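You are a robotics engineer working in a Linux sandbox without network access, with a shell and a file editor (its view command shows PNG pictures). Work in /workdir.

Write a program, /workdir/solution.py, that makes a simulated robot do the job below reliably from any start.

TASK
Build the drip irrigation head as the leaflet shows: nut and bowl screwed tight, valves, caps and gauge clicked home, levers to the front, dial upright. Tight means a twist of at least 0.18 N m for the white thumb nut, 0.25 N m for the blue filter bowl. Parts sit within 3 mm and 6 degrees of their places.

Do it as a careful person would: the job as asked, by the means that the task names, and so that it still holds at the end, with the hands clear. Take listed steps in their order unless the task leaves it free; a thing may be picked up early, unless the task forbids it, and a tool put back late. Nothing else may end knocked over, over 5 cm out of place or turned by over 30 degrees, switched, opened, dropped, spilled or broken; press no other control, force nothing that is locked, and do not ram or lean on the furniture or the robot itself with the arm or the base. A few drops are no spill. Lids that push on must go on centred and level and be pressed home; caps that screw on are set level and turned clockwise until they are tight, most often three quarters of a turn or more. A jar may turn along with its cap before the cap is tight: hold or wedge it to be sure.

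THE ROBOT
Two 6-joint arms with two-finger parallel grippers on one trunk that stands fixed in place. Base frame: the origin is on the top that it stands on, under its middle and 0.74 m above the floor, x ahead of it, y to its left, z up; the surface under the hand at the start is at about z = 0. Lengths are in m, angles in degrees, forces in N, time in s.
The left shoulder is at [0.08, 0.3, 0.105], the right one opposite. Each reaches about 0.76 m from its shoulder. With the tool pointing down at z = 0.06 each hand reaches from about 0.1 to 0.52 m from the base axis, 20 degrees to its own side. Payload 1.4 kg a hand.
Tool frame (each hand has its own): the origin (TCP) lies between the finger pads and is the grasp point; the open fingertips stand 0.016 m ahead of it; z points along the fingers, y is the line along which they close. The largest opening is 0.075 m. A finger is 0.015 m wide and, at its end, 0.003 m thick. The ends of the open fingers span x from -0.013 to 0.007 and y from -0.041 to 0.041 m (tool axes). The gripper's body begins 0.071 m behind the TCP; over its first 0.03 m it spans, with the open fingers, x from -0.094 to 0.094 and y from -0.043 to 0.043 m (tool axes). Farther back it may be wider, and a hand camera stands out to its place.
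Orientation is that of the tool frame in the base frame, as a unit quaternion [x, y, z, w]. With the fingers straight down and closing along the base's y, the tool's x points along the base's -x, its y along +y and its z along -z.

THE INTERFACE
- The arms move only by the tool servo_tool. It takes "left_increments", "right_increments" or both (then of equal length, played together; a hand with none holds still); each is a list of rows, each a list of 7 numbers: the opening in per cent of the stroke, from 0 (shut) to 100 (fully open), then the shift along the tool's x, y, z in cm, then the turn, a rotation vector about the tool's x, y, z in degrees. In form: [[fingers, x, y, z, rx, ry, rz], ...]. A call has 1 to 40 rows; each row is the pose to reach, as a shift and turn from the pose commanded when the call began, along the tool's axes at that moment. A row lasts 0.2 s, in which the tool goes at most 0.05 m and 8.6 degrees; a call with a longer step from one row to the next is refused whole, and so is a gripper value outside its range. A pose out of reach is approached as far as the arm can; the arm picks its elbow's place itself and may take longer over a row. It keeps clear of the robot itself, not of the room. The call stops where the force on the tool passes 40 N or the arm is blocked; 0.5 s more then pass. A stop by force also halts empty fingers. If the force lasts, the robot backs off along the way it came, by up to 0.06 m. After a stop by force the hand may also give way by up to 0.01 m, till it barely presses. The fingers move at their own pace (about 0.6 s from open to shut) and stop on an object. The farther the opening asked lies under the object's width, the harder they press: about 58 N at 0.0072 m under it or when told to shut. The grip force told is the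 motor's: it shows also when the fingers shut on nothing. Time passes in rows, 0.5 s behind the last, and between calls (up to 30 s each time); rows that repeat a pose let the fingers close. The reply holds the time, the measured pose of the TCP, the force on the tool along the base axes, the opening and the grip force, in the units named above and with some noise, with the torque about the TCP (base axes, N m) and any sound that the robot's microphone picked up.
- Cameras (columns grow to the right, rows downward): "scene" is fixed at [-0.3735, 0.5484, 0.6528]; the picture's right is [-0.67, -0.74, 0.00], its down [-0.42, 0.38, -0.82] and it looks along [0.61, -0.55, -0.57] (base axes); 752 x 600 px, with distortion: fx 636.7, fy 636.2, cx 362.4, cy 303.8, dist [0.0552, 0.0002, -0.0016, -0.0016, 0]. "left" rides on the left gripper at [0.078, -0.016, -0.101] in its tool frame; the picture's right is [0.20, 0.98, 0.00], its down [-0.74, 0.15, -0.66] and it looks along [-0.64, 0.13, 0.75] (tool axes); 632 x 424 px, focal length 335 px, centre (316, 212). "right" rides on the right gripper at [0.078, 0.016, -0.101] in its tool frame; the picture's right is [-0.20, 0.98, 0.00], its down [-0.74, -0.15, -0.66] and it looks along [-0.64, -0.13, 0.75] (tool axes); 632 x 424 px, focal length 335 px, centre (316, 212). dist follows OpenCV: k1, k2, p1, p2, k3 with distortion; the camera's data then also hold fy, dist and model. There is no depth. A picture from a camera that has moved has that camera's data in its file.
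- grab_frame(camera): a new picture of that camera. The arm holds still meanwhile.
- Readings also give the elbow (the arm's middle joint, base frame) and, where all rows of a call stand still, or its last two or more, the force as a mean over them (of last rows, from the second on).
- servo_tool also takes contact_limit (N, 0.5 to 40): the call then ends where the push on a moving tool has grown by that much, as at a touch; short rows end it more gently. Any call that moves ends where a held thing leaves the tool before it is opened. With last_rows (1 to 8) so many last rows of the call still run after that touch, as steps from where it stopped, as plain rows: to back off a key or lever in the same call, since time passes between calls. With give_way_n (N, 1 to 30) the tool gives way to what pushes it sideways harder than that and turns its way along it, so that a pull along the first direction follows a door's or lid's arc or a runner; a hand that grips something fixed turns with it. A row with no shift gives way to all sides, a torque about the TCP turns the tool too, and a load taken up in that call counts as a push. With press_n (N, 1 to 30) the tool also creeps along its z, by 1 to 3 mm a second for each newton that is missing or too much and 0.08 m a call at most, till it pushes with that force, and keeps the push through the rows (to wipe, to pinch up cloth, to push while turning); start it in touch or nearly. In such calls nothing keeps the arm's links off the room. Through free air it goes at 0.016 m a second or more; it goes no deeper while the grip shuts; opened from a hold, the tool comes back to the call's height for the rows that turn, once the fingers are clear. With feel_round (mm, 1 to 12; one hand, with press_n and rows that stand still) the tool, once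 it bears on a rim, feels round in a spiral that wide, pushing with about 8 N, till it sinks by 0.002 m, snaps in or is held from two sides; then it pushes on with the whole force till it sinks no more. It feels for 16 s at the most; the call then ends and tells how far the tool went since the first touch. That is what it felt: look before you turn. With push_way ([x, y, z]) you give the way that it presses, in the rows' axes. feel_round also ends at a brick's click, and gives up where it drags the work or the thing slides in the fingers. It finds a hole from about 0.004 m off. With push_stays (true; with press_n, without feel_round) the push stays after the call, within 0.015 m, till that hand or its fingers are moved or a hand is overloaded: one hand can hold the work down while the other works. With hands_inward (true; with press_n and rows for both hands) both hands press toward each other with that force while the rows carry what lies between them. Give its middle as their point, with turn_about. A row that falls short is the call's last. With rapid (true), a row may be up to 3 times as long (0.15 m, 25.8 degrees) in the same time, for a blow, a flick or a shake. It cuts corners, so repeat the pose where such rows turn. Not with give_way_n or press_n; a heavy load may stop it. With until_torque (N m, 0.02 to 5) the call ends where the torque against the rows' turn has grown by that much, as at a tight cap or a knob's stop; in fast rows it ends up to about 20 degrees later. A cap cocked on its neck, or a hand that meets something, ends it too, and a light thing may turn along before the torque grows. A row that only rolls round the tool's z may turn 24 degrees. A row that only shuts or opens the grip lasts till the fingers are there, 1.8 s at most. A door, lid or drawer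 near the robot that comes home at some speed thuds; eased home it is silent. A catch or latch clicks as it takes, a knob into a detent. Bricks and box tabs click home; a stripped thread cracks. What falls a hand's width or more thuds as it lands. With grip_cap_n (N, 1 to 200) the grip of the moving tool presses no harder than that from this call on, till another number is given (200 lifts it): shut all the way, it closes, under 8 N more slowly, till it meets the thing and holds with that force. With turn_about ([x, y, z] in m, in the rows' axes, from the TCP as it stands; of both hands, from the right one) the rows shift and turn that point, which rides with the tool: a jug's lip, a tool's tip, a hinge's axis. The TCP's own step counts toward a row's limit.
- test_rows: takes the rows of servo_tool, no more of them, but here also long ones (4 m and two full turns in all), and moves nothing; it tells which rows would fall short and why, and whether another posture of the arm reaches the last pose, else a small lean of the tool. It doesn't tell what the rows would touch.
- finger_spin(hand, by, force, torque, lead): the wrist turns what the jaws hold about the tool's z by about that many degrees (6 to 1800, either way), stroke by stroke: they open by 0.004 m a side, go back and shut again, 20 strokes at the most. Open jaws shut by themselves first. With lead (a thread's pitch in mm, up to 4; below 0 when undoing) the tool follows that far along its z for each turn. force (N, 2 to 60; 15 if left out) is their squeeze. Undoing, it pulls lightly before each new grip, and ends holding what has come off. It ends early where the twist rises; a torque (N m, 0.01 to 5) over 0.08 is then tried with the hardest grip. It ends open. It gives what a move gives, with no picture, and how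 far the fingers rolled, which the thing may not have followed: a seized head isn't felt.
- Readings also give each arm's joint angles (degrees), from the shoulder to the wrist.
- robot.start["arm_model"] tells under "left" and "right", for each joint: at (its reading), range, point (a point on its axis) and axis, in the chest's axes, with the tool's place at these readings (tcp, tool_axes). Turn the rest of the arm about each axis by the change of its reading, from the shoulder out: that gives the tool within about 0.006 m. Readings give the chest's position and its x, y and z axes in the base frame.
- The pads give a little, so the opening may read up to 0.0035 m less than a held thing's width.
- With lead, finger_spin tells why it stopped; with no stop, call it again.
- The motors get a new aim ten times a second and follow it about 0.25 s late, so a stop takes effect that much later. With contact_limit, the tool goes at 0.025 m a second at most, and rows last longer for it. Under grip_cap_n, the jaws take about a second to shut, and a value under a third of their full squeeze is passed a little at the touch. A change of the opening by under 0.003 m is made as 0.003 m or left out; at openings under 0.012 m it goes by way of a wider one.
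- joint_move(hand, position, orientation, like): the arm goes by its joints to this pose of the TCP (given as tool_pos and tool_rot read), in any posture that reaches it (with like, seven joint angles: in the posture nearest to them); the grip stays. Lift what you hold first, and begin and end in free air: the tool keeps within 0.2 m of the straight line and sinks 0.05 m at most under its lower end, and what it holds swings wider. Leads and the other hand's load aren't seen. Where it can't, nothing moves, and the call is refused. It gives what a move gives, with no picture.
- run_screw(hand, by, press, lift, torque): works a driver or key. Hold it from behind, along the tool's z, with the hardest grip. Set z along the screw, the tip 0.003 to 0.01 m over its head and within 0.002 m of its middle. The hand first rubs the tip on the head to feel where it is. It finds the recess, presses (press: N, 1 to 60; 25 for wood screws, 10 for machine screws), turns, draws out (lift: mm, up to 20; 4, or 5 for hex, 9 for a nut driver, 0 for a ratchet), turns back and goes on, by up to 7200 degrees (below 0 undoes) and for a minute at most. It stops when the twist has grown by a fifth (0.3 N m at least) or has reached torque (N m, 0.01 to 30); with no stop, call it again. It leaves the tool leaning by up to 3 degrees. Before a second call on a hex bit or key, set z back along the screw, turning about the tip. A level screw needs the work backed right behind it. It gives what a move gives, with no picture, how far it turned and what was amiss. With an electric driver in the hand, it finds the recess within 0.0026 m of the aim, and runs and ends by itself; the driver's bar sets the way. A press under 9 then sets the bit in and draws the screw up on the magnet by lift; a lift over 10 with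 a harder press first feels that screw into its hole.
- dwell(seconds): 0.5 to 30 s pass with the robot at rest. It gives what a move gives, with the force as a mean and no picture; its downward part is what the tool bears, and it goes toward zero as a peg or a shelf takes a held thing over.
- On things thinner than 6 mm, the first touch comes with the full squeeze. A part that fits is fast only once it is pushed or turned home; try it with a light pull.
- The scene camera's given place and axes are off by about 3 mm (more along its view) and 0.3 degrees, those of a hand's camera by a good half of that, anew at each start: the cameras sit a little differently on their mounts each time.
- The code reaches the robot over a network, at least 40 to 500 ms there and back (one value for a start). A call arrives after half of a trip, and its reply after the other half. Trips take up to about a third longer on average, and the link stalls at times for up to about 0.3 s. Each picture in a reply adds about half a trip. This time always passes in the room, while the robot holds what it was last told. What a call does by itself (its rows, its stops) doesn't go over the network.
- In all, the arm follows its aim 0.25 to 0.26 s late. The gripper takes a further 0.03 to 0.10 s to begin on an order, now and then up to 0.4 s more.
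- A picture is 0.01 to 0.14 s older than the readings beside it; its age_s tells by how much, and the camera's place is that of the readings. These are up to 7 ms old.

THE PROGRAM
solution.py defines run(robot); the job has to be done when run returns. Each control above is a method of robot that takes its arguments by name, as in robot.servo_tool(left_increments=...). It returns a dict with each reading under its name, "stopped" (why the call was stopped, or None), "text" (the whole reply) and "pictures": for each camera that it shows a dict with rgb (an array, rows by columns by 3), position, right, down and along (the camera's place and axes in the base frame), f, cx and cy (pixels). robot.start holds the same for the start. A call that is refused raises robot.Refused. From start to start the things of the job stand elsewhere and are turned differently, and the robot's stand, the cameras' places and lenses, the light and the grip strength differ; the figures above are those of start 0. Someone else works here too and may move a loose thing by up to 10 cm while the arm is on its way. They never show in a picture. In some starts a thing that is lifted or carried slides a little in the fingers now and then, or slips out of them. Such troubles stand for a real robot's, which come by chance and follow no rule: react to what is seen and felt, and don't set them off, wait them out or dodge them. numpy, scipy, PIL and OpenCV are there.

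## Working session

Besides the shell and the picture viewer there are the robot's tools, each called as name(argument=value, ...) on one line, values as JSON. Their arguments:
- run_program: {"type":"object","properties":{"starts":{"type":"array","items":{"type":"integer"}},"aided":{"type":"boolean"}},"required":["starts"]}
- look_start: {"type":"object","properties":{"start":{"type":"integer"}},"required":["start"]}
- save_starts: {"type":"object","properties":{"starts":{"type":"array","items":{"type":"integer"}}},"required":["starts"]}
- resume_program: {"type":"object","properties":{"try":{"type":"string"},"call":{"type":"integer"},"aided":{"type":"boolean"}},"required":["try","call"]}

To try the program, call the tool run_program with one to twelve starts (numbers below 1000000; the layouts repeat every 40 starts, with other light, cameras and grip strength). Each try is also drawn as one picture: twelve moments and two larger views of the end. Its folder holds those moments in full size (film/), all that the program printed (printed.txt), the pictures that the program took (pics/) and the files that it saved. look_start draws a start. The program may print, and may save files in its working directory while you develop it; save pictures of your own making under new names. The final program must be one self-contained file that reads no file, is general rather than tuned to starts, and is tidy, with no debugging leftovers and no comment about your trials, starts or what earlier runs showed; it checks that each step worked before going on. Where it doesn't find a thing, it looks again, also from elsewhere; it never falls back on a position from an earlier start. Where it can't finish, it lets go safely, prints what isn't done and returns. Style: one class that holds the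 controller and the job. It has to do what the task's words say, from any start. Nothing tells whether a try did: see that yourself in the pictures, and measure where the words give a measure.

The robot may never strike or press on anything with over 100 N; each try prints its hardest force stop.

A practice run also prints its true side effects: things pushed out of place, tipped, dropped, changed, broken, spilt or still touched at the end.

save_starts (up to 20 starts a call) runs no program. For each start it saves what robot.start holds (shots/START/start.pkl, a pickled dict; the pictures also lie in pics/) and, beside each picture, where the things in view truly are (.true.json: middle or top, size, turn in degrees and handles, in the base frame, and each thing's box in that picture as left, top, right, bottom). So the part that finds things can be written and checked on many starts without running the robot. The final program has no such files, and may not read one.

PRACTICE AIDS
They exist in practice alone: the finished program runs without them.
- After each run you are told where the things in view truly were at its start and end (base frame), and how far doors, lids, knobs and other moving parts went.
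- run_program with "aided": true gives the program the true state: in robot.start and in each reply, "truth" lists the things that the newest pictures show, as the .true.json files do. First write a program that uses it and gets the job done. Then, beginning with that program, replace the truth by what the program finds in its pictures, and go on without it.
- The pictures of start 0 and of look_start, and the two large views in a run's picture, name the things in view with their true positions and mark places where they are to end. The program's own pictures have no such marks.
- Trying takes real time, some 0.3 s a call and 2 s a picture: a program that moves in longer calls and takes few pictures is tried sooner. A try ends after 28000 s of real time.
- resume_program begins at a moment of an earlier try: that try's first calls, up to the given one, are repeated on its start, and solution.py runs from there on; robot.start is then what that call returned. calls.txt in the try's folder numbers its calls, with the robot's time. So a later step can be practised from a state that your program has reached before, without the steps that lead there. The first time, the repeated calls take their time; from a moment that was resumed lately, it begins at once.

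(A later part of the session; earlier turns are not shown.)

```bash
cd /workdir && cat src/20_vision.py src/25_find.py
```

```text
# ---------------------------------------------------------------- pictures and models in them

def make_view(picture):
    """A picture freed of lens distortion, with its pinhole camera."""
    rgb = np.ascontiguousarray(picture["rgb"]).astype(np.uint8)
    f, cx, cy = picture["f"], picture["cx"], picture["cy"]
    if picture.get("dist") is not None:
        lens = np.array([[f, 0, cx], [0, picture.get("fy", f), cy], [0, 0, 1.0]])
        ideal = np.array([[f, 0, cx], [0, f, cy], [0, 0, 1.0]])
        maps = cv2.initUndistortRectifyMap(lens, np.array(picture["dist"], float), None, ideal,
                                           rgb.shape[1::-1], cv2.CV_32FC1)
        rgb = cv2.remap(rgb, *maps, cv2.INTER_CUBIC, borderMode=cv2.BORDER_REPLICATE)
    axes = np.array([picture["right"], picture["down"], picture["along"]], float).T
    axes = Rotation.from_matrix(axes).as_matrix()
    return SimpleNamespace(image=cv2.GaussianBlur(rgb.astype(np.float32), (0, 0), 0.6), f=f,
                           centre=np.array([cx, cy]), size=np.array(rgb.shape[1::-1]),
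                           pose=pose(picture["position"], axes), screens=[], steps={})


def project(view, points):
    local = (np.asarray(points) - view.pose[:3, 3]) @ view.pose[:3, :3]
    return view.f * local[..., :2] / np.maximum(local[..., 2:], 1e-3) + view.centre


def rays(view, pixels):
    flat = (np.asarray(pixels) - view.centre) / view.f
    return unit(np.concatenate([flat, np.ones_like(flat[..., :1])], -1)) @ view.pose[:3, :3].T


def on_plane(view, pixels, height):
    way = rays(view, pixels)
    eye = view.pose[:3, 3]
    return eye + way * ((height - eye[2]) / np.minimum(way[..., 2:], -1e-3))


def inside(view, pixels, margin=3):
    return ((pixels >= margin) & (pixels < view.size - 1 - margin)).all(-1)


def sample(image, pixels):
    grid = pixels.reshape(len(pixels), -1, 2).astype(np.float32)
    values = cv2.remap(image, grid[..., 0], grid[..., 1], cv2.INTER_LINEAR, borderMode=cv2.BORDER_REPLICATE)
    return values.reshape(pixels.shape[:-1] + image.shape[2:])


def cast(solids, eye, ways):
    """Distance, number of the solid (-1 for the bench) and colour that each ray meets first."""
    depth = np.where(ways[:, 2] < 0, (-0.0005 - eye[2]) / np.minimum(ways[:, 2], -1e-6), 9.0)
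    which = np.full(len(ways), -1)
    colour = np.tile(np.array(COLOURS["bench"], float), (len(ways), 1))
    to = solids["centre"] - eye
    along = ways @ to.T
    ray, solid = np.nonzero((to * to).sum(1) - along ** 2 < (solids["half"] ** 2).sum(1))
    if not len(ray):
        return depth, which, colour
    axes, half = solids["axes"][solid], solids["half"][solid]
    start = np.einsum("ni,nij->nj", -to, solids["axes"])[solid]
    way = np.einsum("ni,nij->nj", ways[ray], axes) + 1e-12
    entries = (-np.sign(way) * half - start) / way
    leave = ((np.sign(way) * half - start) / way).min(1)
    face = entries.argmax(1)
    enter = entries.max(1)
    normal = -np.sign(way) * np.eye(3)[face]
    a = (way[:, :2] ** 2).sum(1)
    nearest = -(start[:, :2] * way[:, :2]).sum(1) / a
    miss = ((start[:, :2] + nearest[:, None] * way[:, :2]) ** 2).sum(1)
    is_round = solids["round"][solid]
    chord = np.sqrt(np.maximum(half[:, 0] ** 2 - miss, 0) / a)
    wall = is_round & (nearest - chord >= enter)
    enter = np.where(wall, nearest - chord, enter)
    leave = np.where(is_round, np.minimum(leave, nearest + chord), leave)
    chord = np.sqrt(np.maximum(solids["bore"][solid] ** 2 - miss, 0) / a)
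    in_bore = np.abs(enter - nearest) < chord
    enter = np.where(in_bore, nearest + chord, enter)
    radial = unit((start + enter[:, None] * way) * [1, 1, 0])
    normal = np.where(in_bore[:, None], -radial, np.where(wall[:, None], radial, normal))
    shade = (0.76 + 0.24 * (axes[:, 2] * normal).sum(1)) * np.where(in_bore, 0.45, 1)
    hits = np.nonzero((enter < leave) & (enter > 0) & (enter < depth[ray]))[0]
    hits = hits[np.argsort(-enter[hits])]
    depth[ray[hits]], which[ray[hits]] = enter[hits], solid[hits]
    colour[ray[hits]] = solids["colour"][solid[hits]] * shade[hits, None]
    return depth, which, colour


def screen_depth(view, ways):
    """Distance to the robot's own parts along each ray."""
    depth = np.full(len(ways), np.inf)
    for planes in view.screens:
        slope = ways @ planes[:, :3].T + 1e-12
        reach = -(planes[:, :3] @ view.pose[:3, 3] + planes[:, 3]) / slope
        enter = np.where(slope < 0, reach, 0).max(1)
        hit = enter < np.where(slope > 0, reach, np.inf).min(1)
        depth[hit] = np.minimum(depth[hit], enter[hit])
    return depth


def outline_points(solid, eye, step):
    """Points and tangents, in the solid's own frame, along all that may show as an edge."""
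    half = solid["half"]
    points, tangents = [], []

    def line(middle, axis):
        count = max(1, int(round(2 * half[axis] / step)))
        points.append(middle + np.outer((2 * np.arange(count) + 1) / count - 1, np.eye(3)[axis] * half[axis]))
        tangents.append(np.tile(np.eye(3)[axis], (count, 1)))

    if not solid["round"]:
        for axis in range(3):
            for signs in ((0, 1, 1), (0, 1, -1), (0, -1, 1), (0, -1, -1)):
                middle = np.roll(signs, axis) * half
                if ((eye - middle) * middle > 0).any():
                    line(middle, axis)
        return np.vstack(points), np.vstack(tangents)
    for radius in (half[0], solid["bore"]):
        if radius > 0:
            angles = np.linspace(0, 2 * np.pi, max(6, int(2 * np.pi * radius / step)), endpoint=False)
            c, s = np.cos(angles), np.sin(angles)
            for end in (-1, 1):
                points.append(np.c_[radius * c, radius * s, np.full(len(c), end * half[2])])
                tangents.append(np.c_[-s, c, 0 * c])
    distance = np.hypot(*eye[:2])
    if distance > half[0]:
        for side in (-1, 1):
            line(half[0] * heading(np.arctan2(eye[1], eye[0]) + side * np.arccos(half[0] / distance)), 2)
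    return np.vstack(points), np.vstack(tangents)


def colour_code(log_rgb):
    """Brightness and two hue parts, weighted by how far each can be trusted."""
    return log_rgb @ np.array([[0.33, 1.3, 0.65], [0.34, -1.3, 0.65], [0.33, 0, -1.3]], np.float32)


def expected_edges(view, solids, others=None, spacing=4.0):
    """The edges of the solids that the view should show, each with its change of colour."""
    eye = view.pose[:3, 3]
    scene = solids if others is None else np.concatenate([solids, others])
    to = solids["centre"] - eye
    distance, radius = np.linalg.norm(to, axis=1), np.linalg.norm(solids["half"], axis=1)
    cone = np.arctan(np.linalg.norm(view.size) / 2 / view.f) + np.arcsin(np.minimum(radius / distance, 1))
    seen = np.nonzero(solids["traced"] & (to @ view.pose[:3, 2] > distance * np.cos(cone)))[0]
    points, tangents, owners = [np.zeros((0, 3))], [np.zeros((0, 3))], [np.zeros(0, int)]
    for number in seen:
        solid = solids[number]
        step = spacing * distance[number] / view.f * (2.5 if radius[number] > 0.1 else 1)
        p, t = outline_points(solid, -to[number] @ solid["axes"], step)
        points.append(p @ solid["axes"].T + solid["centre"])
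        tangents.append(t @ solid["axes"].T)
        owners.append(np.full(len(p), number))
    points, tangents, owners = np.vstack(points), np.vstack(tangents), np.concatenate(owners)
    pixels = project(view, points)
    keep = inside(view, pixels) & ((points - eye) @ view.pose[:3, 2] > 0.03) & (points[:, 2] > -0.02)
    points, tangents, owners, pixels = points[keep], tangents[keep], owners[keep], pixels[keep]
    run = project(view, points + tangents * 1e-4) - pixels
    normals = unit(run[:, ::-1] * [1, -1])
    ways = rays(view, np.vstack([pixels - 0.8 * normals, pixels + 0.8 * normals]))
    lift = max(0.0, -(points[:, 2].min() if len(points) else 0.0))
    scene = scene.copy()
    scene["centre"][:, 2] += lift
    depth, which, colour = (v.reshape((2, len(points)) + v.shape[1:]) for v in cast(scene, eye + lift * Z, ways))
    range_ = np.linalg.norm(points - eye, axis=1)
    tolerance = 0.003 + np.sqrt(2 * scene["half"][owners, :2].min(1) * range_ / view.f)
    own = (which == owners) & (np.abs(depth - range_) < tolerance)
    change = colour_code(np.log(colour[1] + 12) - np.log(colour[0] + 12))
    change[((which >= 0) & scene["shiny"][which]).any(0) & (colour.min(2) > 70).all(0), 0] = 0
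    hidden = screen_depth(view, ways).reshape(2, -1) < depth
    keep = own.any(0) & (depth > range_ - tolerance).all(0) & ~hidden.any(0)
    keep &= np.linalg.norm(change, axis=1) > 0.1
    keep &= np.linalg.norm(run, axis=1) > 0.2 * 1e-4 * view.f / range_
    return SimpleNamespace(points=points[keep], normals=normals[keep], change=change[keep], owners=owners[keep])


def agreement(step, change):
    """How well the seen steps of colour bear out the expected ones: near 1 for a clear match."""
    size = np.linalg.norm(change, axis=-1)
    along = (step * change).sum(-1) / size
    across = np.sqrt(np.maximum((step * step).sum(-1) - along ** 2, 0))
    return (along - 0.5 * across) / (0.45 * size + 0.03)


def trace_edges(view, edges, pixels, reach):
    """Offset along each normal to the best matching edge in the picture, and its strength."""
    offsets = np.arange(-reach - 2, reach + 2.01, 0.5)
    line = pixels[:, None] + offsets[:, None] * edges.normals[:, None]
    side = (edges.normals[:, ::-1] * [1, -1])[:, None]
    profile = sum(sample(view.image, line + k * side) for k in (-1.2, 0, 1.2)) / 3
    before, after, offsets = profile[:, :-4], profile[:, 4:], offsets[2:-2]
    score = agreement(colour_code(np.log(after + 12) - np.log(before + 12)), edges.change[:, None])
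    peak = (score[:, 1:-1] >= score[:, :-2]) & (score[:, 1:-1] > score[:, 2:])
    merit = np.tanh(np.maximum(score[:, 1:-1], 0)) * np.exp(-0.5 * (offsets[1:-1] / reach) ** 2) * peak
    best = merit.argmax(1) + 1
    rows = np.arange(len(best))
    strength = np.where(peak[rows, best - 1], np.clip(score[rows, best], 0, 1), 0)
    slope = ((after - before) * (after - before)[rows, best][:, None]).sum(-1)
    for _ in range(3):
        best = np.clip(best + (slope[rows, best + 1] > slope[rows, best]) * 1
                       - (slope[rows, best - 1] > slope[rows, best]) * 1, 1, len(offsets) - 2)
    left, middle, right = (slope[rows, best + k] for k in (-1, 0, 1))
    fraction = np.clip(0.5 * (left - right) / np.minimum(left - 2 * middle + right, -1e-6), -1, 1)
    return offsets[best] + 0.5 * fraction, strength


def edge_slopes(view, points, normals, pivot):
    """Pixels that each edge moves along its normal for a twist about the pivot."""
    local = (points - view.pose[:3, 3]) @ view.pose[:3, :3]
    by_local = view.f / local[:, 2:] * np.c_[normals, -(normals * local[:, :2]).sum(1) / local[:, 2]]
    by_point = by_local @ view.pose[:3, :3].T
    return np.c_[by_point, np.cross(points - pivot, by_point)]


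def edge_scores(view, edges, place, coarse):
    """How well some of the edges match the picture at each of the places that place(points) gives."""
    if coarse not in view.steps:
        code = colour_code(np.log(cv2.GaussianBlur(view.image, (0, 0), 0.7 * coarse) + 12))
        gain = (1.1 + 1.1 * coarse) / 8
        view.steps[coarse] = [gain * cv2.Sobel(code, cv2.CV_32F, *d) for d in ((1, 0), (0, 1))]
    chosen = slice(None, None, 1 + len(edges.points) // 260)
    grid = place(edges.points[chosen])
    normals = edges.normals[chosen].astype(np.float32)
    step = sum(sample(image, grid) * normals[:, None, k, None] for k, image in enumerate(view.steps[coarse]))
    return np.clip(agreement(step, edges.change[chosen, None].astype(np.float32)), -0.2, 1).mean(0)


def lattice(*spans):
    return np.stack(np.meshgrid(*spans, indexing="ij"), -1).reshape(-1, len(spans))


def best_shift(view, edges, reach):
    """The shift in the picture, by reach pixels at most, with which the edges match best."""
    stride = 1 if reach <= 8 else 2 if reach <= 40 else 3
    span = np.arange(-(reach // stride), reach // stride + 1) * stride
    shifts = lattice(span, span)
    scores = edge_scores(view, edges, lambda points: project(view, points)[:, None] + shifts, stride)
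    return shifts[(scores - 0.06 * (shifts ** 2).sum(1) / reach ** 2).argmax()]


def fit_model(view, shape, guess, covariance, others=None, search=0, reaches=(6, 4, 2.5, 2)):
    """The pose near the guess at which the shape's edges match the picture.

    The covariance tells how far the guess may be off, as a twist about its origin. With search,
    the best shift within so many pixels is taken first.
    """
    stiffness = np.linalg.inv(covariance)
    found = SimpleNamespace(pose=guess, score=0.0, count=0, information=np.zeros((6, 6)), surprise=0.0)
    for round_, reach in enumerate(((None,) if search else ()) + tuple(reaches)):
        edges = expected_edges(view, placed(shape, found.pose), others, 4.0 if reach else 3.0)
        if len(edges.points) < 8:
            found.score, found.count = 0.0, len(edges.points)
            return found
        pixels = project(view, edges.points)
        if reach is None:
            offset = edges.normals @ best_shift(view, edges, int(search))
            strength, scale = np.ones(len(offset)), 1e3
        else:
            offset, strength = trace_edges(view, edges, pixels, reach)
            scale = 0.35 + 0.2 * reach
        targets = pixels + offset[:, None] * edges.normals
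        local = apply(inverse(found.pose), edges.points)
        noise = (0.6 if reach and reach < 3 else 1.2 if reach else 4.0) * max(1.0, np.sqrt(len(local) / 150))
        for iteration in range(5):
            points = apply(found.pose, local)
            miss = ((targets - project(view, points)) * edges.normals).sum(1)
            width = scale * (3.0, 2.0, 1.4, 1.0, 1.0)[iteration]
            weight = strength * (strength > 0.15) / (1 + (miss / width) ** 2) ** 2 / noise ** 2
            slopes = edge_slopes(view, points, edges.normals, found.pose[:3, 3])
            found.information = slopes.T @ (slopes * weight[:, None])
            drift = twist_between(guess, found.pose)
            found.pose = nudged(found.pose, np.linalg.solve(found.information + stiffness,
                                                            slopes.T @ (weight * miss) - stiffness @ drift))
        merit = np.minimum(np.linalg.norm(edges.change, axis=1), 0.6)
        match = np.minimum(strength / 0.6, 1) * np.exp(-0.5 * (miss / 0.9) ** 2)
        found.score, found.count = float(match @ merit / merit.sum()), len(local)
        found.edges, found.match, found.miss = edges, match, miss
    found.drift = drift = twist_between(guess, found.pose)
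    found.surprise = float(np.sqrt(drift @ stiffness @ drift))
    found.covariance = np.linalg.inv(found.information + stiffness)
    return found



# ---------------------------------------------------------------- finding things

def search_bench(view, shape, seeds, span, others, covariance):
    """The best fit of a shape that stands on the bench within span of one of the seed poses."""
    trials = []
    for seed in seeds:
        edges = expected_edges(view, placed(shape, seed))
        if len(edges.points) < 60:
            continue
        step = 2.5 * length(seed[:3, 3] - view.pose[:3, 3]) / view.f
        shifts = lattice(np.arange(-span[0], span[0], step), np.arange(-span[1], span[1], step), [0])
        scores = edge_scores(view, edges, lambda points: project(view, points[:, None] + shifts), 2)
        trials.append((scores.max() * min(1, len(edges.points) / 200), shifted(seed, shifts[scores.argmax()])))
    trials.sort(key=lambda trial: -trial[0])
    fits = [fit_model(view, shape, guess, covariance, others) for _, guess in trials[:3]]
    return max(fits, key=lambda fit: fit.score * min(1, fit.count / 200), default=None)


def pixel_grid(view, stride):
    return lattice(np.arange(0.0, view.size[1], stride), np.arange(0.0, view.size[0], stride))[:, ::-1]


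def hidden_by(view, solids, stride=6):
    """A mask of the picture: where the solids or the robot's own hand show."""
    pixels = pixel_grid(view, stride)
    ways = rays(view, pixels)
    covered = (cast(solids, view.pose[:3, 3], ways)[1] >= 0) | np.isfinite(screen_depth(view, ways))
    small = covered.reshape(-(-view.size[::-1] // stride)).astype(np.float32)
    scale = np.array([[stride, 0, 0], [0, stride, 0]], float)
    return cv2.warpAffine(small, scale, tuple(view.size), borderMode=cv2.BORDER_REPLICATE) > 0.2


def in_sight(view, points, solids):
    """Which of the points show in the picture, hidden neither by the solids nor by the hand."""
    ways, distance = unit(points - view.pose[:3, 3]), length(points - view.pose[:3, 3])
    nearest = np.minimum(cast(solids, view.pose[:3, 3], ways)[0], screen_depth(view, ways))
    return inside(view, project(view, points), 8) & (ways @ view.pose[:3, 2] > 0) & (nearest > distance - 0.005)


def match_leaflet(views, places):
    """How like the leaflet's print the pictures are, for each place (x, y, yaw) of its lower edge."""
    ink = np.array([[" .+#".index(mark) for mark in line] for line in LEAFLET_PRINT], float).ravel()
    cells = lattice([0], 0.2925 - 0.015 * np.arange(20), 0.2025 - 0.015 * np.arange(28))[:, [0, 2, 1]]
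    points = apply(pose(places * [1, 1, 0], about(2, places[:, 2])) @ LEAFLET_LEAN, cells)
    total = np.zeros(len(places))
    for view, dark, free in views:
        pixels = project(view, points)
        weight = sample(free, pixels) * inside(view, pixels)
        count = weight.sum(1, keepdims=True) + 1e-6
        a, b = (v - (v * weight).sum(1, keepdims=True) / count for v in (sample(dark, pixels), ink))
        likeness = (weight * a * b).sum(1) / np.sqrt(((weight * a * a).sum(1) + 1) * ((weight * b * b).sum(1) + 1))
        total += likeness * np.abs(likeness) * count[:, 0] / len(ink)
    return total


def find_leaflet(views, masks, bench):
    """The pose of the middle of the leaflet's lower edge, and how sure that is."""
    prepared = []
    for view, mask in zip(views, masks):
        blur = 0.006 * view.f / length(apply(bench, [0.3, 0, 0.1]) - view.pose[:3, 3])
        dark = -np.log(cv2.GaussianBlur(view.image.mean(2), (0, 0), blur) + 12)
        prepared.append((view, dark, (~mask).astype(np.float32)))
    places = lattice(np.arange(0.14, 0.42, 0.02), np.arange(-0.45, 0.45, 0.02), np.arange(-24, 25, 8) * DEG)
    places += bench[:3, 3] * [1, 1, 0]
    scores = match_leaflet(prepared, places)
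    for size in (1, 0.4):
        steps = lattice(*[np.linspace(-size, size, 5)] * 3) * [0.014, 0.014, 5 * DEG]
        places = (places[np.argsort(-scores)[:6], None] + steps).reshape(-1, 3)
        scores = match_leaflet(prepared, places)
    x, y, yaw = places[scores.argmax()]
    return pose([x, y, 0], about(2, yaw)), scores.max()
```

```bash
cd /workdir && cat src/26_parts.py; cat dev/plan_test.py dev/data.py dev/lib.py dev/logger.py dev/build.py
```

```text
# How things look against the bench: their range of brightness, two hue parts, and the spread of these.
TINTS = np.array([[-0.55, 0.1, 0, 0, 0.07], [0.16, 1, -0.05, -0.16, 0.07], [-3, -0.6, -0.07, -0.21, 0.11],
                  [-1.4, -0.05, 0.23, 0.35, 0.09], [-2, -0.25, 1.0, 0.45, 0.22], [-1.5, -0.15, 0.63, 1.05, 0.15],
                  [-1.7, 0, 0.2, 1.1, 0.25], [-2, -0.25, -0.88, 0, 0.24], [-1.8, -0.2, -0.52, -0.98, 0.28]], np.float32)
PLAIN, WHITE, DARK = range(3)


def misfits(tint):
    """How unlike each of the tints a colour code is."""
    low, high, first, second, width = TINTS.T.reshape((5, -1) + (1,) * (tint.ndim - 1))
    beyond = np.maximum(low - tint[..., 0], 0) + np.maximum(tint[..., 0] - high, 0)
    return (beyond / 0.06) ** 2 + ((tint[..., 1] - first) ** 2 + (tint[..., 2] - second) ** 2) / width ** 2


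def tint_of(colour):
    return misfits(colour_code(np.log((np.asarray(colour) + 12.0) / np.add(COLOURS["bench"], 12)))).argmin(0)


def enlarged(view, values, stride):
    small = values.reshape(tuple(-(-view.size[::-1] // stride)) + values.shape[1:]).astype(np.float32)
    return cv2.warpAffine(small, np.eye(2, 3) * stride, tuple(view.size), borderMode=cv2.BORDER_REPLICATE)


def grown(mask, radius):
    return cv2.dilate(np.uint8(mask), cv2.getStructuringElement(cv2.MORPH_ELLIPSE, (2 * radius + 1,) * 2)) > 0


def weigh_colours(view, bench, known, unknown):
    """Notes, for each tint and pixel, how much better it explains the picture than the bench and the known solids.

    The looks of the unknown solids, and of all beyond the bench, say nothing.
    """
    eye, ways = view.pose[:3, 3], rays(view, pixel_grid(view, 3))
    solids = joined(known, unknown)
    depth, which, colour = cast(solids, eye, ways)
    spots = apply(inverse(bench), eye + depth[:, None] * ways)[:, :2]
    strange = (which >= len(known)) | ((spots < BENCH_TOP[0]) | (spots > BENCH_TOP[1])).any(1) | (depth > 0.75)
    hand = grown(enlarged(view, np.isfinite(screen_depth(view, ways)), 3) > 0.2, 2)
    strange = grown(enlarged(view, strange, 3) > 0.2, 4)
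    code = colour_code(np.log(view.image + 12))
    bare = (enlarged(view, which < 0, 3) > 0.9) & ~strange & ~hand
    typical = np.median(code[bare], 0) if bare.sum() > 500 else np.float32([5.0, 0.14, 0.32])
    bare &= (np.abs(code - typical - [-0.16, 0, 0]) < [0.36, 0.1, 0.13]).all(-1)
    sums = cv2.blur(np.float32(np.dstack([code - typical, np.ones(bare.shape)]) * bare[..., None]), (61, 61))
    sums = cv2.blur(sums, (61, 61))
    view.tint = code - typical - sums[..., :3] / (sums[..., 3:] + 0.02)
    view.misfits = np.minimum(misfits(view.tint), 9)
    tints = np.where(which < 0, PLAIN, tint_of(colour))
    shiny = (which >= 0) & solids["shiny"][which]
    explained = np.where(strange, np.float32(4), np.float32(9))
    for tint, misfit in enumerate(view.misfits):
        shown = grown(enlarged(view, (tints == tint) | shiny & (tint <= WHITE), 3) > 0.2, 2)
        explained = np.where(shown & ~strange, np.minimum(explained, misfit), explained)
    view.gains = np.clip((explained - view.misfits) / 5, -1, 1) * ~hand
    view.unexplained = ~strange


def silhouette(view, shape, others, count=26):
    """Pixels at which the shape shows, with their tints, the area of each and the share that is not hidden."""
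    eye, middle = view.pose[:3, 3], shape["centre"].mean(0)
    radius = (length(shape["centre"] - middle) + length(shape["half"][:, 1:])).max()
    corners = project(view, middle + radius * np.vstack([view.pose[:3, :3].T, -view.pose[:3, :3].T]))
    low, high = corners.min(0), corners.max(0)
    pixels = lattice(*np.linspace(low - 0.08 * (high - low), high + 0.08 * (high - low), count).T)
    ways = rays(view, pixels)
    depth, which, colour = cast(shape, eye, ways)
    pixels, ways, depth, colour = (values[which >= 0] for values in (pixels, ways, depth, colour))
    open_ = inside(view, pixels, 0) & np.isinf(screen_depth(view, ways))
    shown = open_ & (cast(others, eye, ways)[0] > depth - 0.002)
    tints = tint_of(colour)
    return SimpleNamespace(pixels=pixels[shown], tints=tints[shown], area=np.prod(1.16 * (high - low) / (count - 1)),
                           share=shown.sum() / max(len(shown), 1), whole=open_.sum() / max(len(shown), 1))


def gain_of(view, outline, shifts=np.zeros((1, 2))):
    """The area, in pixels, that a silhouette explains at each of the shifts."""
    counted = outline.tints != PLAIN
    x, y = np.moveaxis(np.rint(outline.pixels[counted, None] + shifts).astype(int), -1, 0)
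    within = (x >= 0) & (y >= 0) & (x < view.size[0]) & (y < view.size[1])
    return (view.gains[outline.tints[counted, None], y * within, x * within] * within).sum(0) * outline.area


def bare_share(view, outline):
    """The share of a silhouette in which the bench shows instead."""
    x, y = np.rint(outline.pixels[outline.tints != PLAIN]).astype(int).T
    return np.mean(view.misfits[PLAIN, y, x] < 3) if len(x) else 0.0


def resting_doubt(kind, p, reach):
    """How a part that rests at that pose may lie otherwise, as the covariance of a twist about its foot."""
    upright = abs(p[2, 2]) > 0.95
    spin = 0.01 if kind.turns == 0 or kind is GAUGE else 15
    doubt = spread([reach, reach, 0.6 * MM], np.array([0.3, 0.3, 0.01] if upright else [1.5, 1.5, 10]) * DEG)
    doubt[3:, 3:] += np.outer(p[:3, 2], p[:3, 2]) * (spin * DEG) ** 2
    if p[2, 3] > 0.004 and upright and p[2, 2] > 0:
        doubt[3:5, 3:5] += np.eye(2) * (2.5 * DEG) ** 2
    return spread_at(doubt, pose(apply(p, kind.middle)), p[:3, 3])


def read_dial(view, p):
    """The gauge's pose, turned so that it agrees with the dial's needle and figures; None if they don't show."""
    angles = np.arange(0, 360, 3) * DEG
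    points = apply(p, np.arange(5, 14)[:, None, None] * MM * heading(angles) + 0.0438 * Z)
    rim = points[-1, ::5]
    if unit(view.pose[:3, 3] - rim[0]) @ p[:3, 2] < 0.4 or not in_sight(view, rim, joined()).all():
        return None
    darkness = -np.log(sample(view.image, project(view, points))[..., 1] + 12)
    darkness -= np.mean([np.roll(darkness, k, 1) for k in range(-7, 8)], 0)
    needle, figures = darkness[:4].mean(0), darkness[6:].mean(0)
    best = needle.argmax()
    if needle[best] < 0.01 + 1.8 * needle[np.abs(wrap(angles - angles[best])) > 25 * DEG].max():
        return None
    rough = angles[best] - 135 * DEG
    fine = np.angle(figures @ np.exp(8j * angles)) / 8
    return p @ pose(axes=about(2, rough + wrap(fine - rough, 45 * DEG)))


def read_barbs(view, p):
    """The head's pose, turned so that its barbs lie where the picture is darkest; None if that is unclear."""
    if unit(view.pose[:3, 3] - p[:3, 3]) @ p[:3, 2] < 0.5:
        return None
    angles = np.arange(0, 360, 1.5) * DEG
    radius, height = lattice([6.8, 7.8, 8.8], [22.5, 24.5, 26.5, 28.5, 30.5]).T[:, :, None, None] * MM
    points = apply(p, radius * heading(angles + 45 * DEG) + height * Z)
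    darkness = -np.log(sample(view.image, project(view, points)).mean(2) + 12).reshape(-1, 60).mean(0)
    darkness = np.mean([np.roll(darkness, k) for k in range(-5, 6)], 0)
    best = angles[darkness.argmax()]
    lead = darkness.max() - darkness[np.abs(wrap(angles[:60] - best, 90 * DEG)) > 22 * DEG].max()
    view.lead = lead  # dev
    return p @ pose(axes=about(2, wrap(best, 90 * DEG))) if lead > 0.09 else None


def read_turn(view, kind, p):
    """The pose with the turn about the part's axis that the view shows, or None."""
    return read_dial(view, p) if kind is GAUGE else read_barbs(view, p) if kind is HEAD else p


def turned_like(p, old):
    """The pose, turned about its own axis to lie nearest to the old one."""
    across = old[:3, 0] @ p[:3, :3]
    return p @ pose(axes=about(2, np.arctan2(across[1], across[0])))


def wrong_end(view, kind, p):
    """From 0 to 1: how clearly a cap or a head shows the camera its other end than the pose has it."""
    facing = unit(view.pose[:3, 3] - apply(p, kind.middle)) @ p[:3, 2]
    level = (kind.shape[1]["centre"][2] + kind.shape[1]["half"][2]) * (facing > 0)
    circles = [radius * heading(np.arange(12) * 30 * DEG) + level * Z for radius in (0.003, 0.0098)]
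    middle, rim = (np.median(np.log(sample(view.image, project(view, apply(p, circle))) + 12)) for circle in circles)
    hollow = np.clip((rim - middle - 0.1) / 0.25, 0, 1)
    return abs(hollow - (facing < 0)) * min(abs(facing) / 0.25, 1)


def judge(view, kind, guess, others):
    """Fits a resting part near the guess, and tells how well its edges and its colours bear that out."""
    fit = fit_model(view, kind.shape, guess, resting_doubt(kind, guess, 4 * MM), others, 0, (4, 2.5, 2))
    fit.kind, fit.outline = kind, silhouette(view, placed(kind.shape, fit.pose), others, 40)
    fit.gain = gain_of(view, fit.outline)[0]
    fit.cover = fit.gain / (fit.outline.area * max((fit.outline.tints != PLAIN).sum(), 1))
    fit.merit = fit.gain * (0.25 + fit.score)
    if kind is CAP or kind is HEAD:
        fit.merit *= (1 - 0.35 * wrong_end(view, kind, fit.pose)) * (0.9 if fit.pose[2, 2] < -0.5 else 1)
    fit.quality = fit.score * fit.outline.share ** 2 / length(fit.pose[:3, 3] - view.pose[:3, 3])
    return fit


def guesses_at(view, kind, pixel, size, stations, others):
    """The likeliest poses of a part that shows at that pixel: at its stations, or resting on the bench."""
    trials = []
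    scale = view.f / length(on_plane(view, pixel, 0.015) - view.pose[:3, 3])
    reach = 0.3 * max(kind.height, kind.width) * scale + 0.25 * size
    shifts = lattice(*[np.linspace(-reach, reach, 15)] * 2)
    spins = np.arange(0, 360 / kind.turns, 20) * DEG if kind.turns and kind is not GAUGE else np.zeros(1)
    for rest in kind.rests:
        height = apply(rest, kind.middle)[2]
        found = []
        for yaw in spins if abs(rest[2, 2]) > 0.95 else np.arange(0, 360, 20) * DEG:
            p = pose(on_plane(view, pixel, height) * [1, 1, 0], about(2, yaw)) @ rest
            gains = gain_of(view, silhouette(view, placed(kind.shape, p), others[:0], 20), shifts)
            best = on_plane(view, pixel + shifts[gains.argmax()], height)
            found.append((gains.max(), pose(best * [1, 1, 0], about(2, yaw)) @ rest))
        trials += sorted(found, key=lambda trial: -trial[0])[:1 if abs(rest[2, 2]) > 0.95 else 3]
    for station in stations:
        if length(project(view, apply(station, kind.middle)) - pixel) < kind.height * scale + size:
            found = [station @ pose(axes=about(2, yaw)) for yaw in spins]
            gains = [gain_of(view, silhouette(view, placed(kind.shape, p), others), shifts / reach * 3).max() for p in found]
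            trials.append((1.15 * max(gains), found[np.argmax(gains)]))
    return trials


def mark_explained(view, shape):
    """Takes the pixels that a part shows at out of the further search."""
    outline = silhouette(view, shape, shape[:0], 60)
    mask = np.zeros(view.unexplained.shape, np.uint8)
    for x, y in np.rint(outline.pixels).astype(int):
        cv2.circle(mask, (x, y), 2 + int(np.sqrt(outline.area)), 1, -1)
    view.unexplained &= mask == 0
    view.gains[:, mask > 0] = np.minimum(view.gains[:, mask > 0], 0)


def find_parts(view, kinds, stations, others, wanted=lambda point: True):
    """Fits of the parts that explain the patches of colour which are still unexplained."""
    found = []
    for tint in dict.fromkeys(tint_of(COLOURS[kind.colour]) for kind in kinds):
        rivals = [kind for kind in kinds if tint_of(COLOURS[kind.colour]) == tint]
        tried = np.zeros(view.unexplained.shape, bool)
        for _ in range(14):
            patches = np.uint8((view.gains[tint] > 0.6) & (view.misfits[tint] < 4) & view.unexplained & ~tried)
            patches = cv2.morphologyEx(patches, cv2.MORPH_OPEN, np.ones((2, 2)))
            _, labels, stats, centres = cv2.connectedComponentsWithStats(patches)
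            spots = on_plane(view, centres, 0.015)
            areas = stats[:, 4] * (length(spots - view.pose[:3, 3]) / view.f) ** 2
            areas *= [number > 0 and area > 6e-5 and wanted(spot) for number, (area, spot) in enumerate(zip(areas, spots))]
            if not areas.any():
                break
            best = areas.argmax()
            trials = [(gain, kind, p) for kind in rivals
                      for gain, p in guesses_at(view, kind, centres[best], stats[best, 2:4].max(), stations(kind), others)]
            trials.sort(key=lambda trial: -trial[0])
            fits = [judge(view, kind, p, others) for gain, kind, p in trials[:6] if gain > 0.75 * trials[0][0] > 0]
            fit = max(fits, key=lambda fit: fit.merit, default=None)
            if fit is not None and hasattr(view, 'tried'): view.tried.append((fit, fits))  # dev
            if fit is not None and fit.score > 0.35 and fit.cover > 0.45 and fit.outline.share > 0.45 and fit.outline.whole > 0.62:
                found.append(fit)
                mark_explained(view, placed(fit.kind.shape, fit.pose))
                others = joined(others, placed(fit.kind.shape, fit.pose))
            else:
                tried |= labels == best
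    return found
"""offline: plans every step of a layout from the true start poses"""
from data import *
import time
class R:
    def note(self,*a,**k): pass
def tilt(p): return np.degrees(np.arccos(np.clip(p[2,2],-1,1)))
def setup(s):
    r=R(); r.start=pickle.load(open(f'/workdir/shots/{s}/start.pkl','rb')); A=Assembler(r); A.bench=pose(origin(s)); A.make_seats()
    lf=[t for t in truth(s) if 'leaflet' in t['name']]
    if lf:
        yaw=(lf[0]['yaw']+90)*DEG; A.leaflet=placed(LEAFLET,pose(np.array(lf[0]['centre'])*[1,1,0]-0.096*heading(yaw),about(2,yaw)))
    T=[]
    for t in truth(s):
        if kind_of(t) and not any(u['name']==t['name'] and length(np.array(u['centre'])-t['centre'])<0.012 for u in T): T.append(t)
    for t in T:
        k=kind_of(t); p=true_pose(t,k)
        if t['tilt']>20:
            rest=min(k.rests,key=lambda r:abs(tilt(r)-t['tilt'])); yaw=t['yaw']+(180 if k is HEAD else 90 if 'valve' in k.name else 0)
            p=pose(np.array(t['centre'])*[1,1,0],about(2,yaw*DEG))@rest
        A.parts.append(SimpleNamespace(kind=k,pose=p,fitted=False,quality=2,turn_known=True))
    for arm in A.arms: arm.q=parked_posture(arm)
    return A
def simulate(A,s,verbose=False):
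    out=[]
    for seat in A.seats:
        c=A.loose_parts(seat.kind); w=seat.kind.name.split()[0][:4]
        if not c:
            A.parts.append(SimpleNamespace(kind=seat.kind,pose=seat.pose,fitted=True)); seat.done=True; out.append(w+':?'); continue
        part=min(c,key=lambda p:A.plan(p,seat).cost) if len(c)>1 else c[0]; txt=''; c0=None
        for hop in range(5):
            pl=A.plan(part,seat); c0=pl.cost if c0 is None else c0
            if not np.isfinite(pl.cost): txt+='FAIL(t%.0f at %s)'%(tilt(part.pose),part.pose[:2,3].round(2)); break
            arm=pl.arm; A.busy=arm; part.grasp=inverse(pl.grasp); A.forget(part); arm.load=part
            place,target=A.choose_place(arm,pl.places,pl.to_go,False); arm.load=None; A.parts.append(part)
            txt+=arm.name[0].upper()+('' if place.final else 's' if place is seat.loose else 'r' if place.rims else 'b' if tilt(target)<5 else 'l')
            if verbose: print(w,arm.name,'lean %.0f -> %.0f'%(180-tilt(part.pose@pl.grasp),180-tilt(target@pl.grasp)),'cost %.1f'%pl.cost,target[:3,3].round(3))
            part.pose=target
            if place.final: break
        if len(txt)>1 or c0>9: out.append('%s:%s(%.0f)'%(w,txt,c0))
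        part.pose=seat.pose; part.fitted=True; seat.done=True
    return ' '.join(o for o in out if not o.endswith('?'))
if __name__=='__main__':
    for s in map(int,sys.argv[1:]):
        t=time.time(); A=setup(s); n=len(A.parts); print(s,n,simulate(A,s,len(sys.argv)==2),'%.0fs'%(time.time()-t),flush=True)
from ov import *
KIND_OF={'ring':RING,'pack':PACK,'nut':NUT,'cap':CAP,'bowl':BOWL,'gauge':GAUGE,'head':HEAD}
def kind_of(t):
    w=t['name'].split(); return VALVES[w[0]] if w[-1]=='valve' else KIND_OF.get(w[-1])
def true_pose(t,k):
    c=np.array(t['centre'],float)
    if t['tilt']==0:
        c[2]=t['foot_top_z'][0]
        if 'valve' in k.name: c[0]+=0.008
        return pose(c,about(2,(t['yaw']+90)*DEG))
    return pose(c,about(2,t['yaw']*DEG)@about(1,t['tilt']*DEG))@pose([0,0,-k.height/2])
def all_truth(run,s):
    """start truth, merged over the pictures"""
    L=runlog(sorted(glob.glob(f'/workdir/runs/{run}*'),key=len)[0]); T={}
    for t in truth(s%40)+[t for n,kw,r in L for t in (r.get('truth') or [])]:
        if kind_of(t): T.setdefault((t['name'],tuple(np.round(np.array(t['centre'])[:2]/0.02))),t)
    out=[]
    for t in T.values():
        if not any(u['name']==t['name'] and length(np.array(u['centre'])-t['centre'])<0.012 for u in out): out.append(t)
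    return out
def views_of(run):
    for p,(f,n,r,after) in looks(run).items():
        v=view_of(f,n); v.robot=n['robot']; v.anchored=n['anchored']; v.n=n; v.no=p; v.truth=r.get('truth'); yield v
RUNS=[(os.path.basename(r),int(r.split('start')[1])) for r in sorted(glob.glob('/workdir/runs/02[2-3]_*'))]
import sys,glob,os
sys.path.insert(0,'/workdir/dev')
from util import *
_src=''.join(open(_f).read() for _f in sorted(glob.glob('/workdir/src/[0-8]*.py')))
_all='/tmp/all_%d.py'%(hash(_src)%7 if 0 else 0); open(_all,'w').write(_src)
exec(compile(_src,_all,'exec'))
def draw(view,edges,match=None,scale=2,img=None,col=None):
    im=img if img is not None else cv2.resize(np.clip(view.image*1.15,0,255).astype(np.uint8)[:,:,::-1],None,fx=scale,fy=scale,interpolation=cv2.INTER_CUBIC)
    px=(project(view,edges.points)+0.5)*scale-0.5
    for k,p in enumerate(px):
        c=col or ((0,255,0) if match is None or match[k]>0.4 else (0,0,255))
        cv2.circle(im,(int(round(p[0]*16)),int(round(p[1]*16))),12,c,-1,cv2.LINE_AA,4)
    return im
def runlog(run):
    """yields (kind, kw, reply, png files) """
    L=pickle.load(open(run+'/log.pkl','rb'))
    return L
def runpics(run):
    """list of (png, camera, last readings, index in log)"""
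    L=runlog(run); files=sorted(glob.glob(run+'/pics/*.png'))
    files=[f for f in files if not os.path.basename(f).startswith('000_')]
    out=[];k=0;last=None
    for i,(n,kw,r) in enumerate(L):
        if 't' in r: last=r
        if n=='grab_frame':
            if k<len(files): out.append((files[k],kw['camera'],last,i))
            k+=1
    return out,L
class Logged:
    """dev only: records every call and reply"""
    def __init__(self, robot):
        self._r = robot; self.Refused = robot.Refused; self.start = robot.start
        self.log = [('start', {}, self._strip(robot.start))]
    def _strip(self, r):
        d = {k: v for k, v in r.items() if k != 'pictures'}
        d['pictures'] = {c: {k: v for k, v in p.items() if k != 'rgb'} for c, p in r.get('pictures', {}).items()}
        return d
    def __getattr__(self, name):
        f = getattr(self._r, name)
        def call(**kw):
            try:
                r = f(**kw)
            except self.Refused as e:
                self.log.append((name, kw, {'refused': str(e)})); raise
            self.log.append((name, kw, self._strip(r)))
            return r
        return call
    def note(self, what, /, **kw):
        self.log.append(('note:' + what, kw, {}))
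    def save(self):
        import pickle
        pickle.dump(self.log, open('log.pkl', 'wb'))
"""python3 dev/build.py [extra.py ...] -> dev build with logger;  python3 dev/build.py final -> clean build"""
import sys,glob
parts=[open(f).read() for f in sorted(glob.glob('/workdir/src/[0-8]*.py'))]
if sys.argv[1:]==['final']:
    s=''.join(parts)+open('/workdir/src/90_run.py').read()
    s=''.join(l for l in s.splitlines(True) if not l.rstrip().endswith('# dev'))
else:
    s=''.join(parts)+'\n\n'+open('/workdir/dev/logger.py').read()+'\n'+''.join(open(f).read() for f in sys.argv[1:])+'''
_dbg=[]
def print(*a,**k):
    if not _dbg: _dbg.append(open('dbg.txt','w'))
    _dbg[0].write(' '.join(str(x) for x in a)+'\\n'); _dbg[0].flush()
def run(robot):
    np.set_printoptions(precision=2,suppress=True,linewidth=200)
    robot=Logged(robot)
    try: go(robot)
    finally: robot.save()
'''
compile(s,'solution.py','exec')
open('/workdir/solution.py','w').write(s)
```

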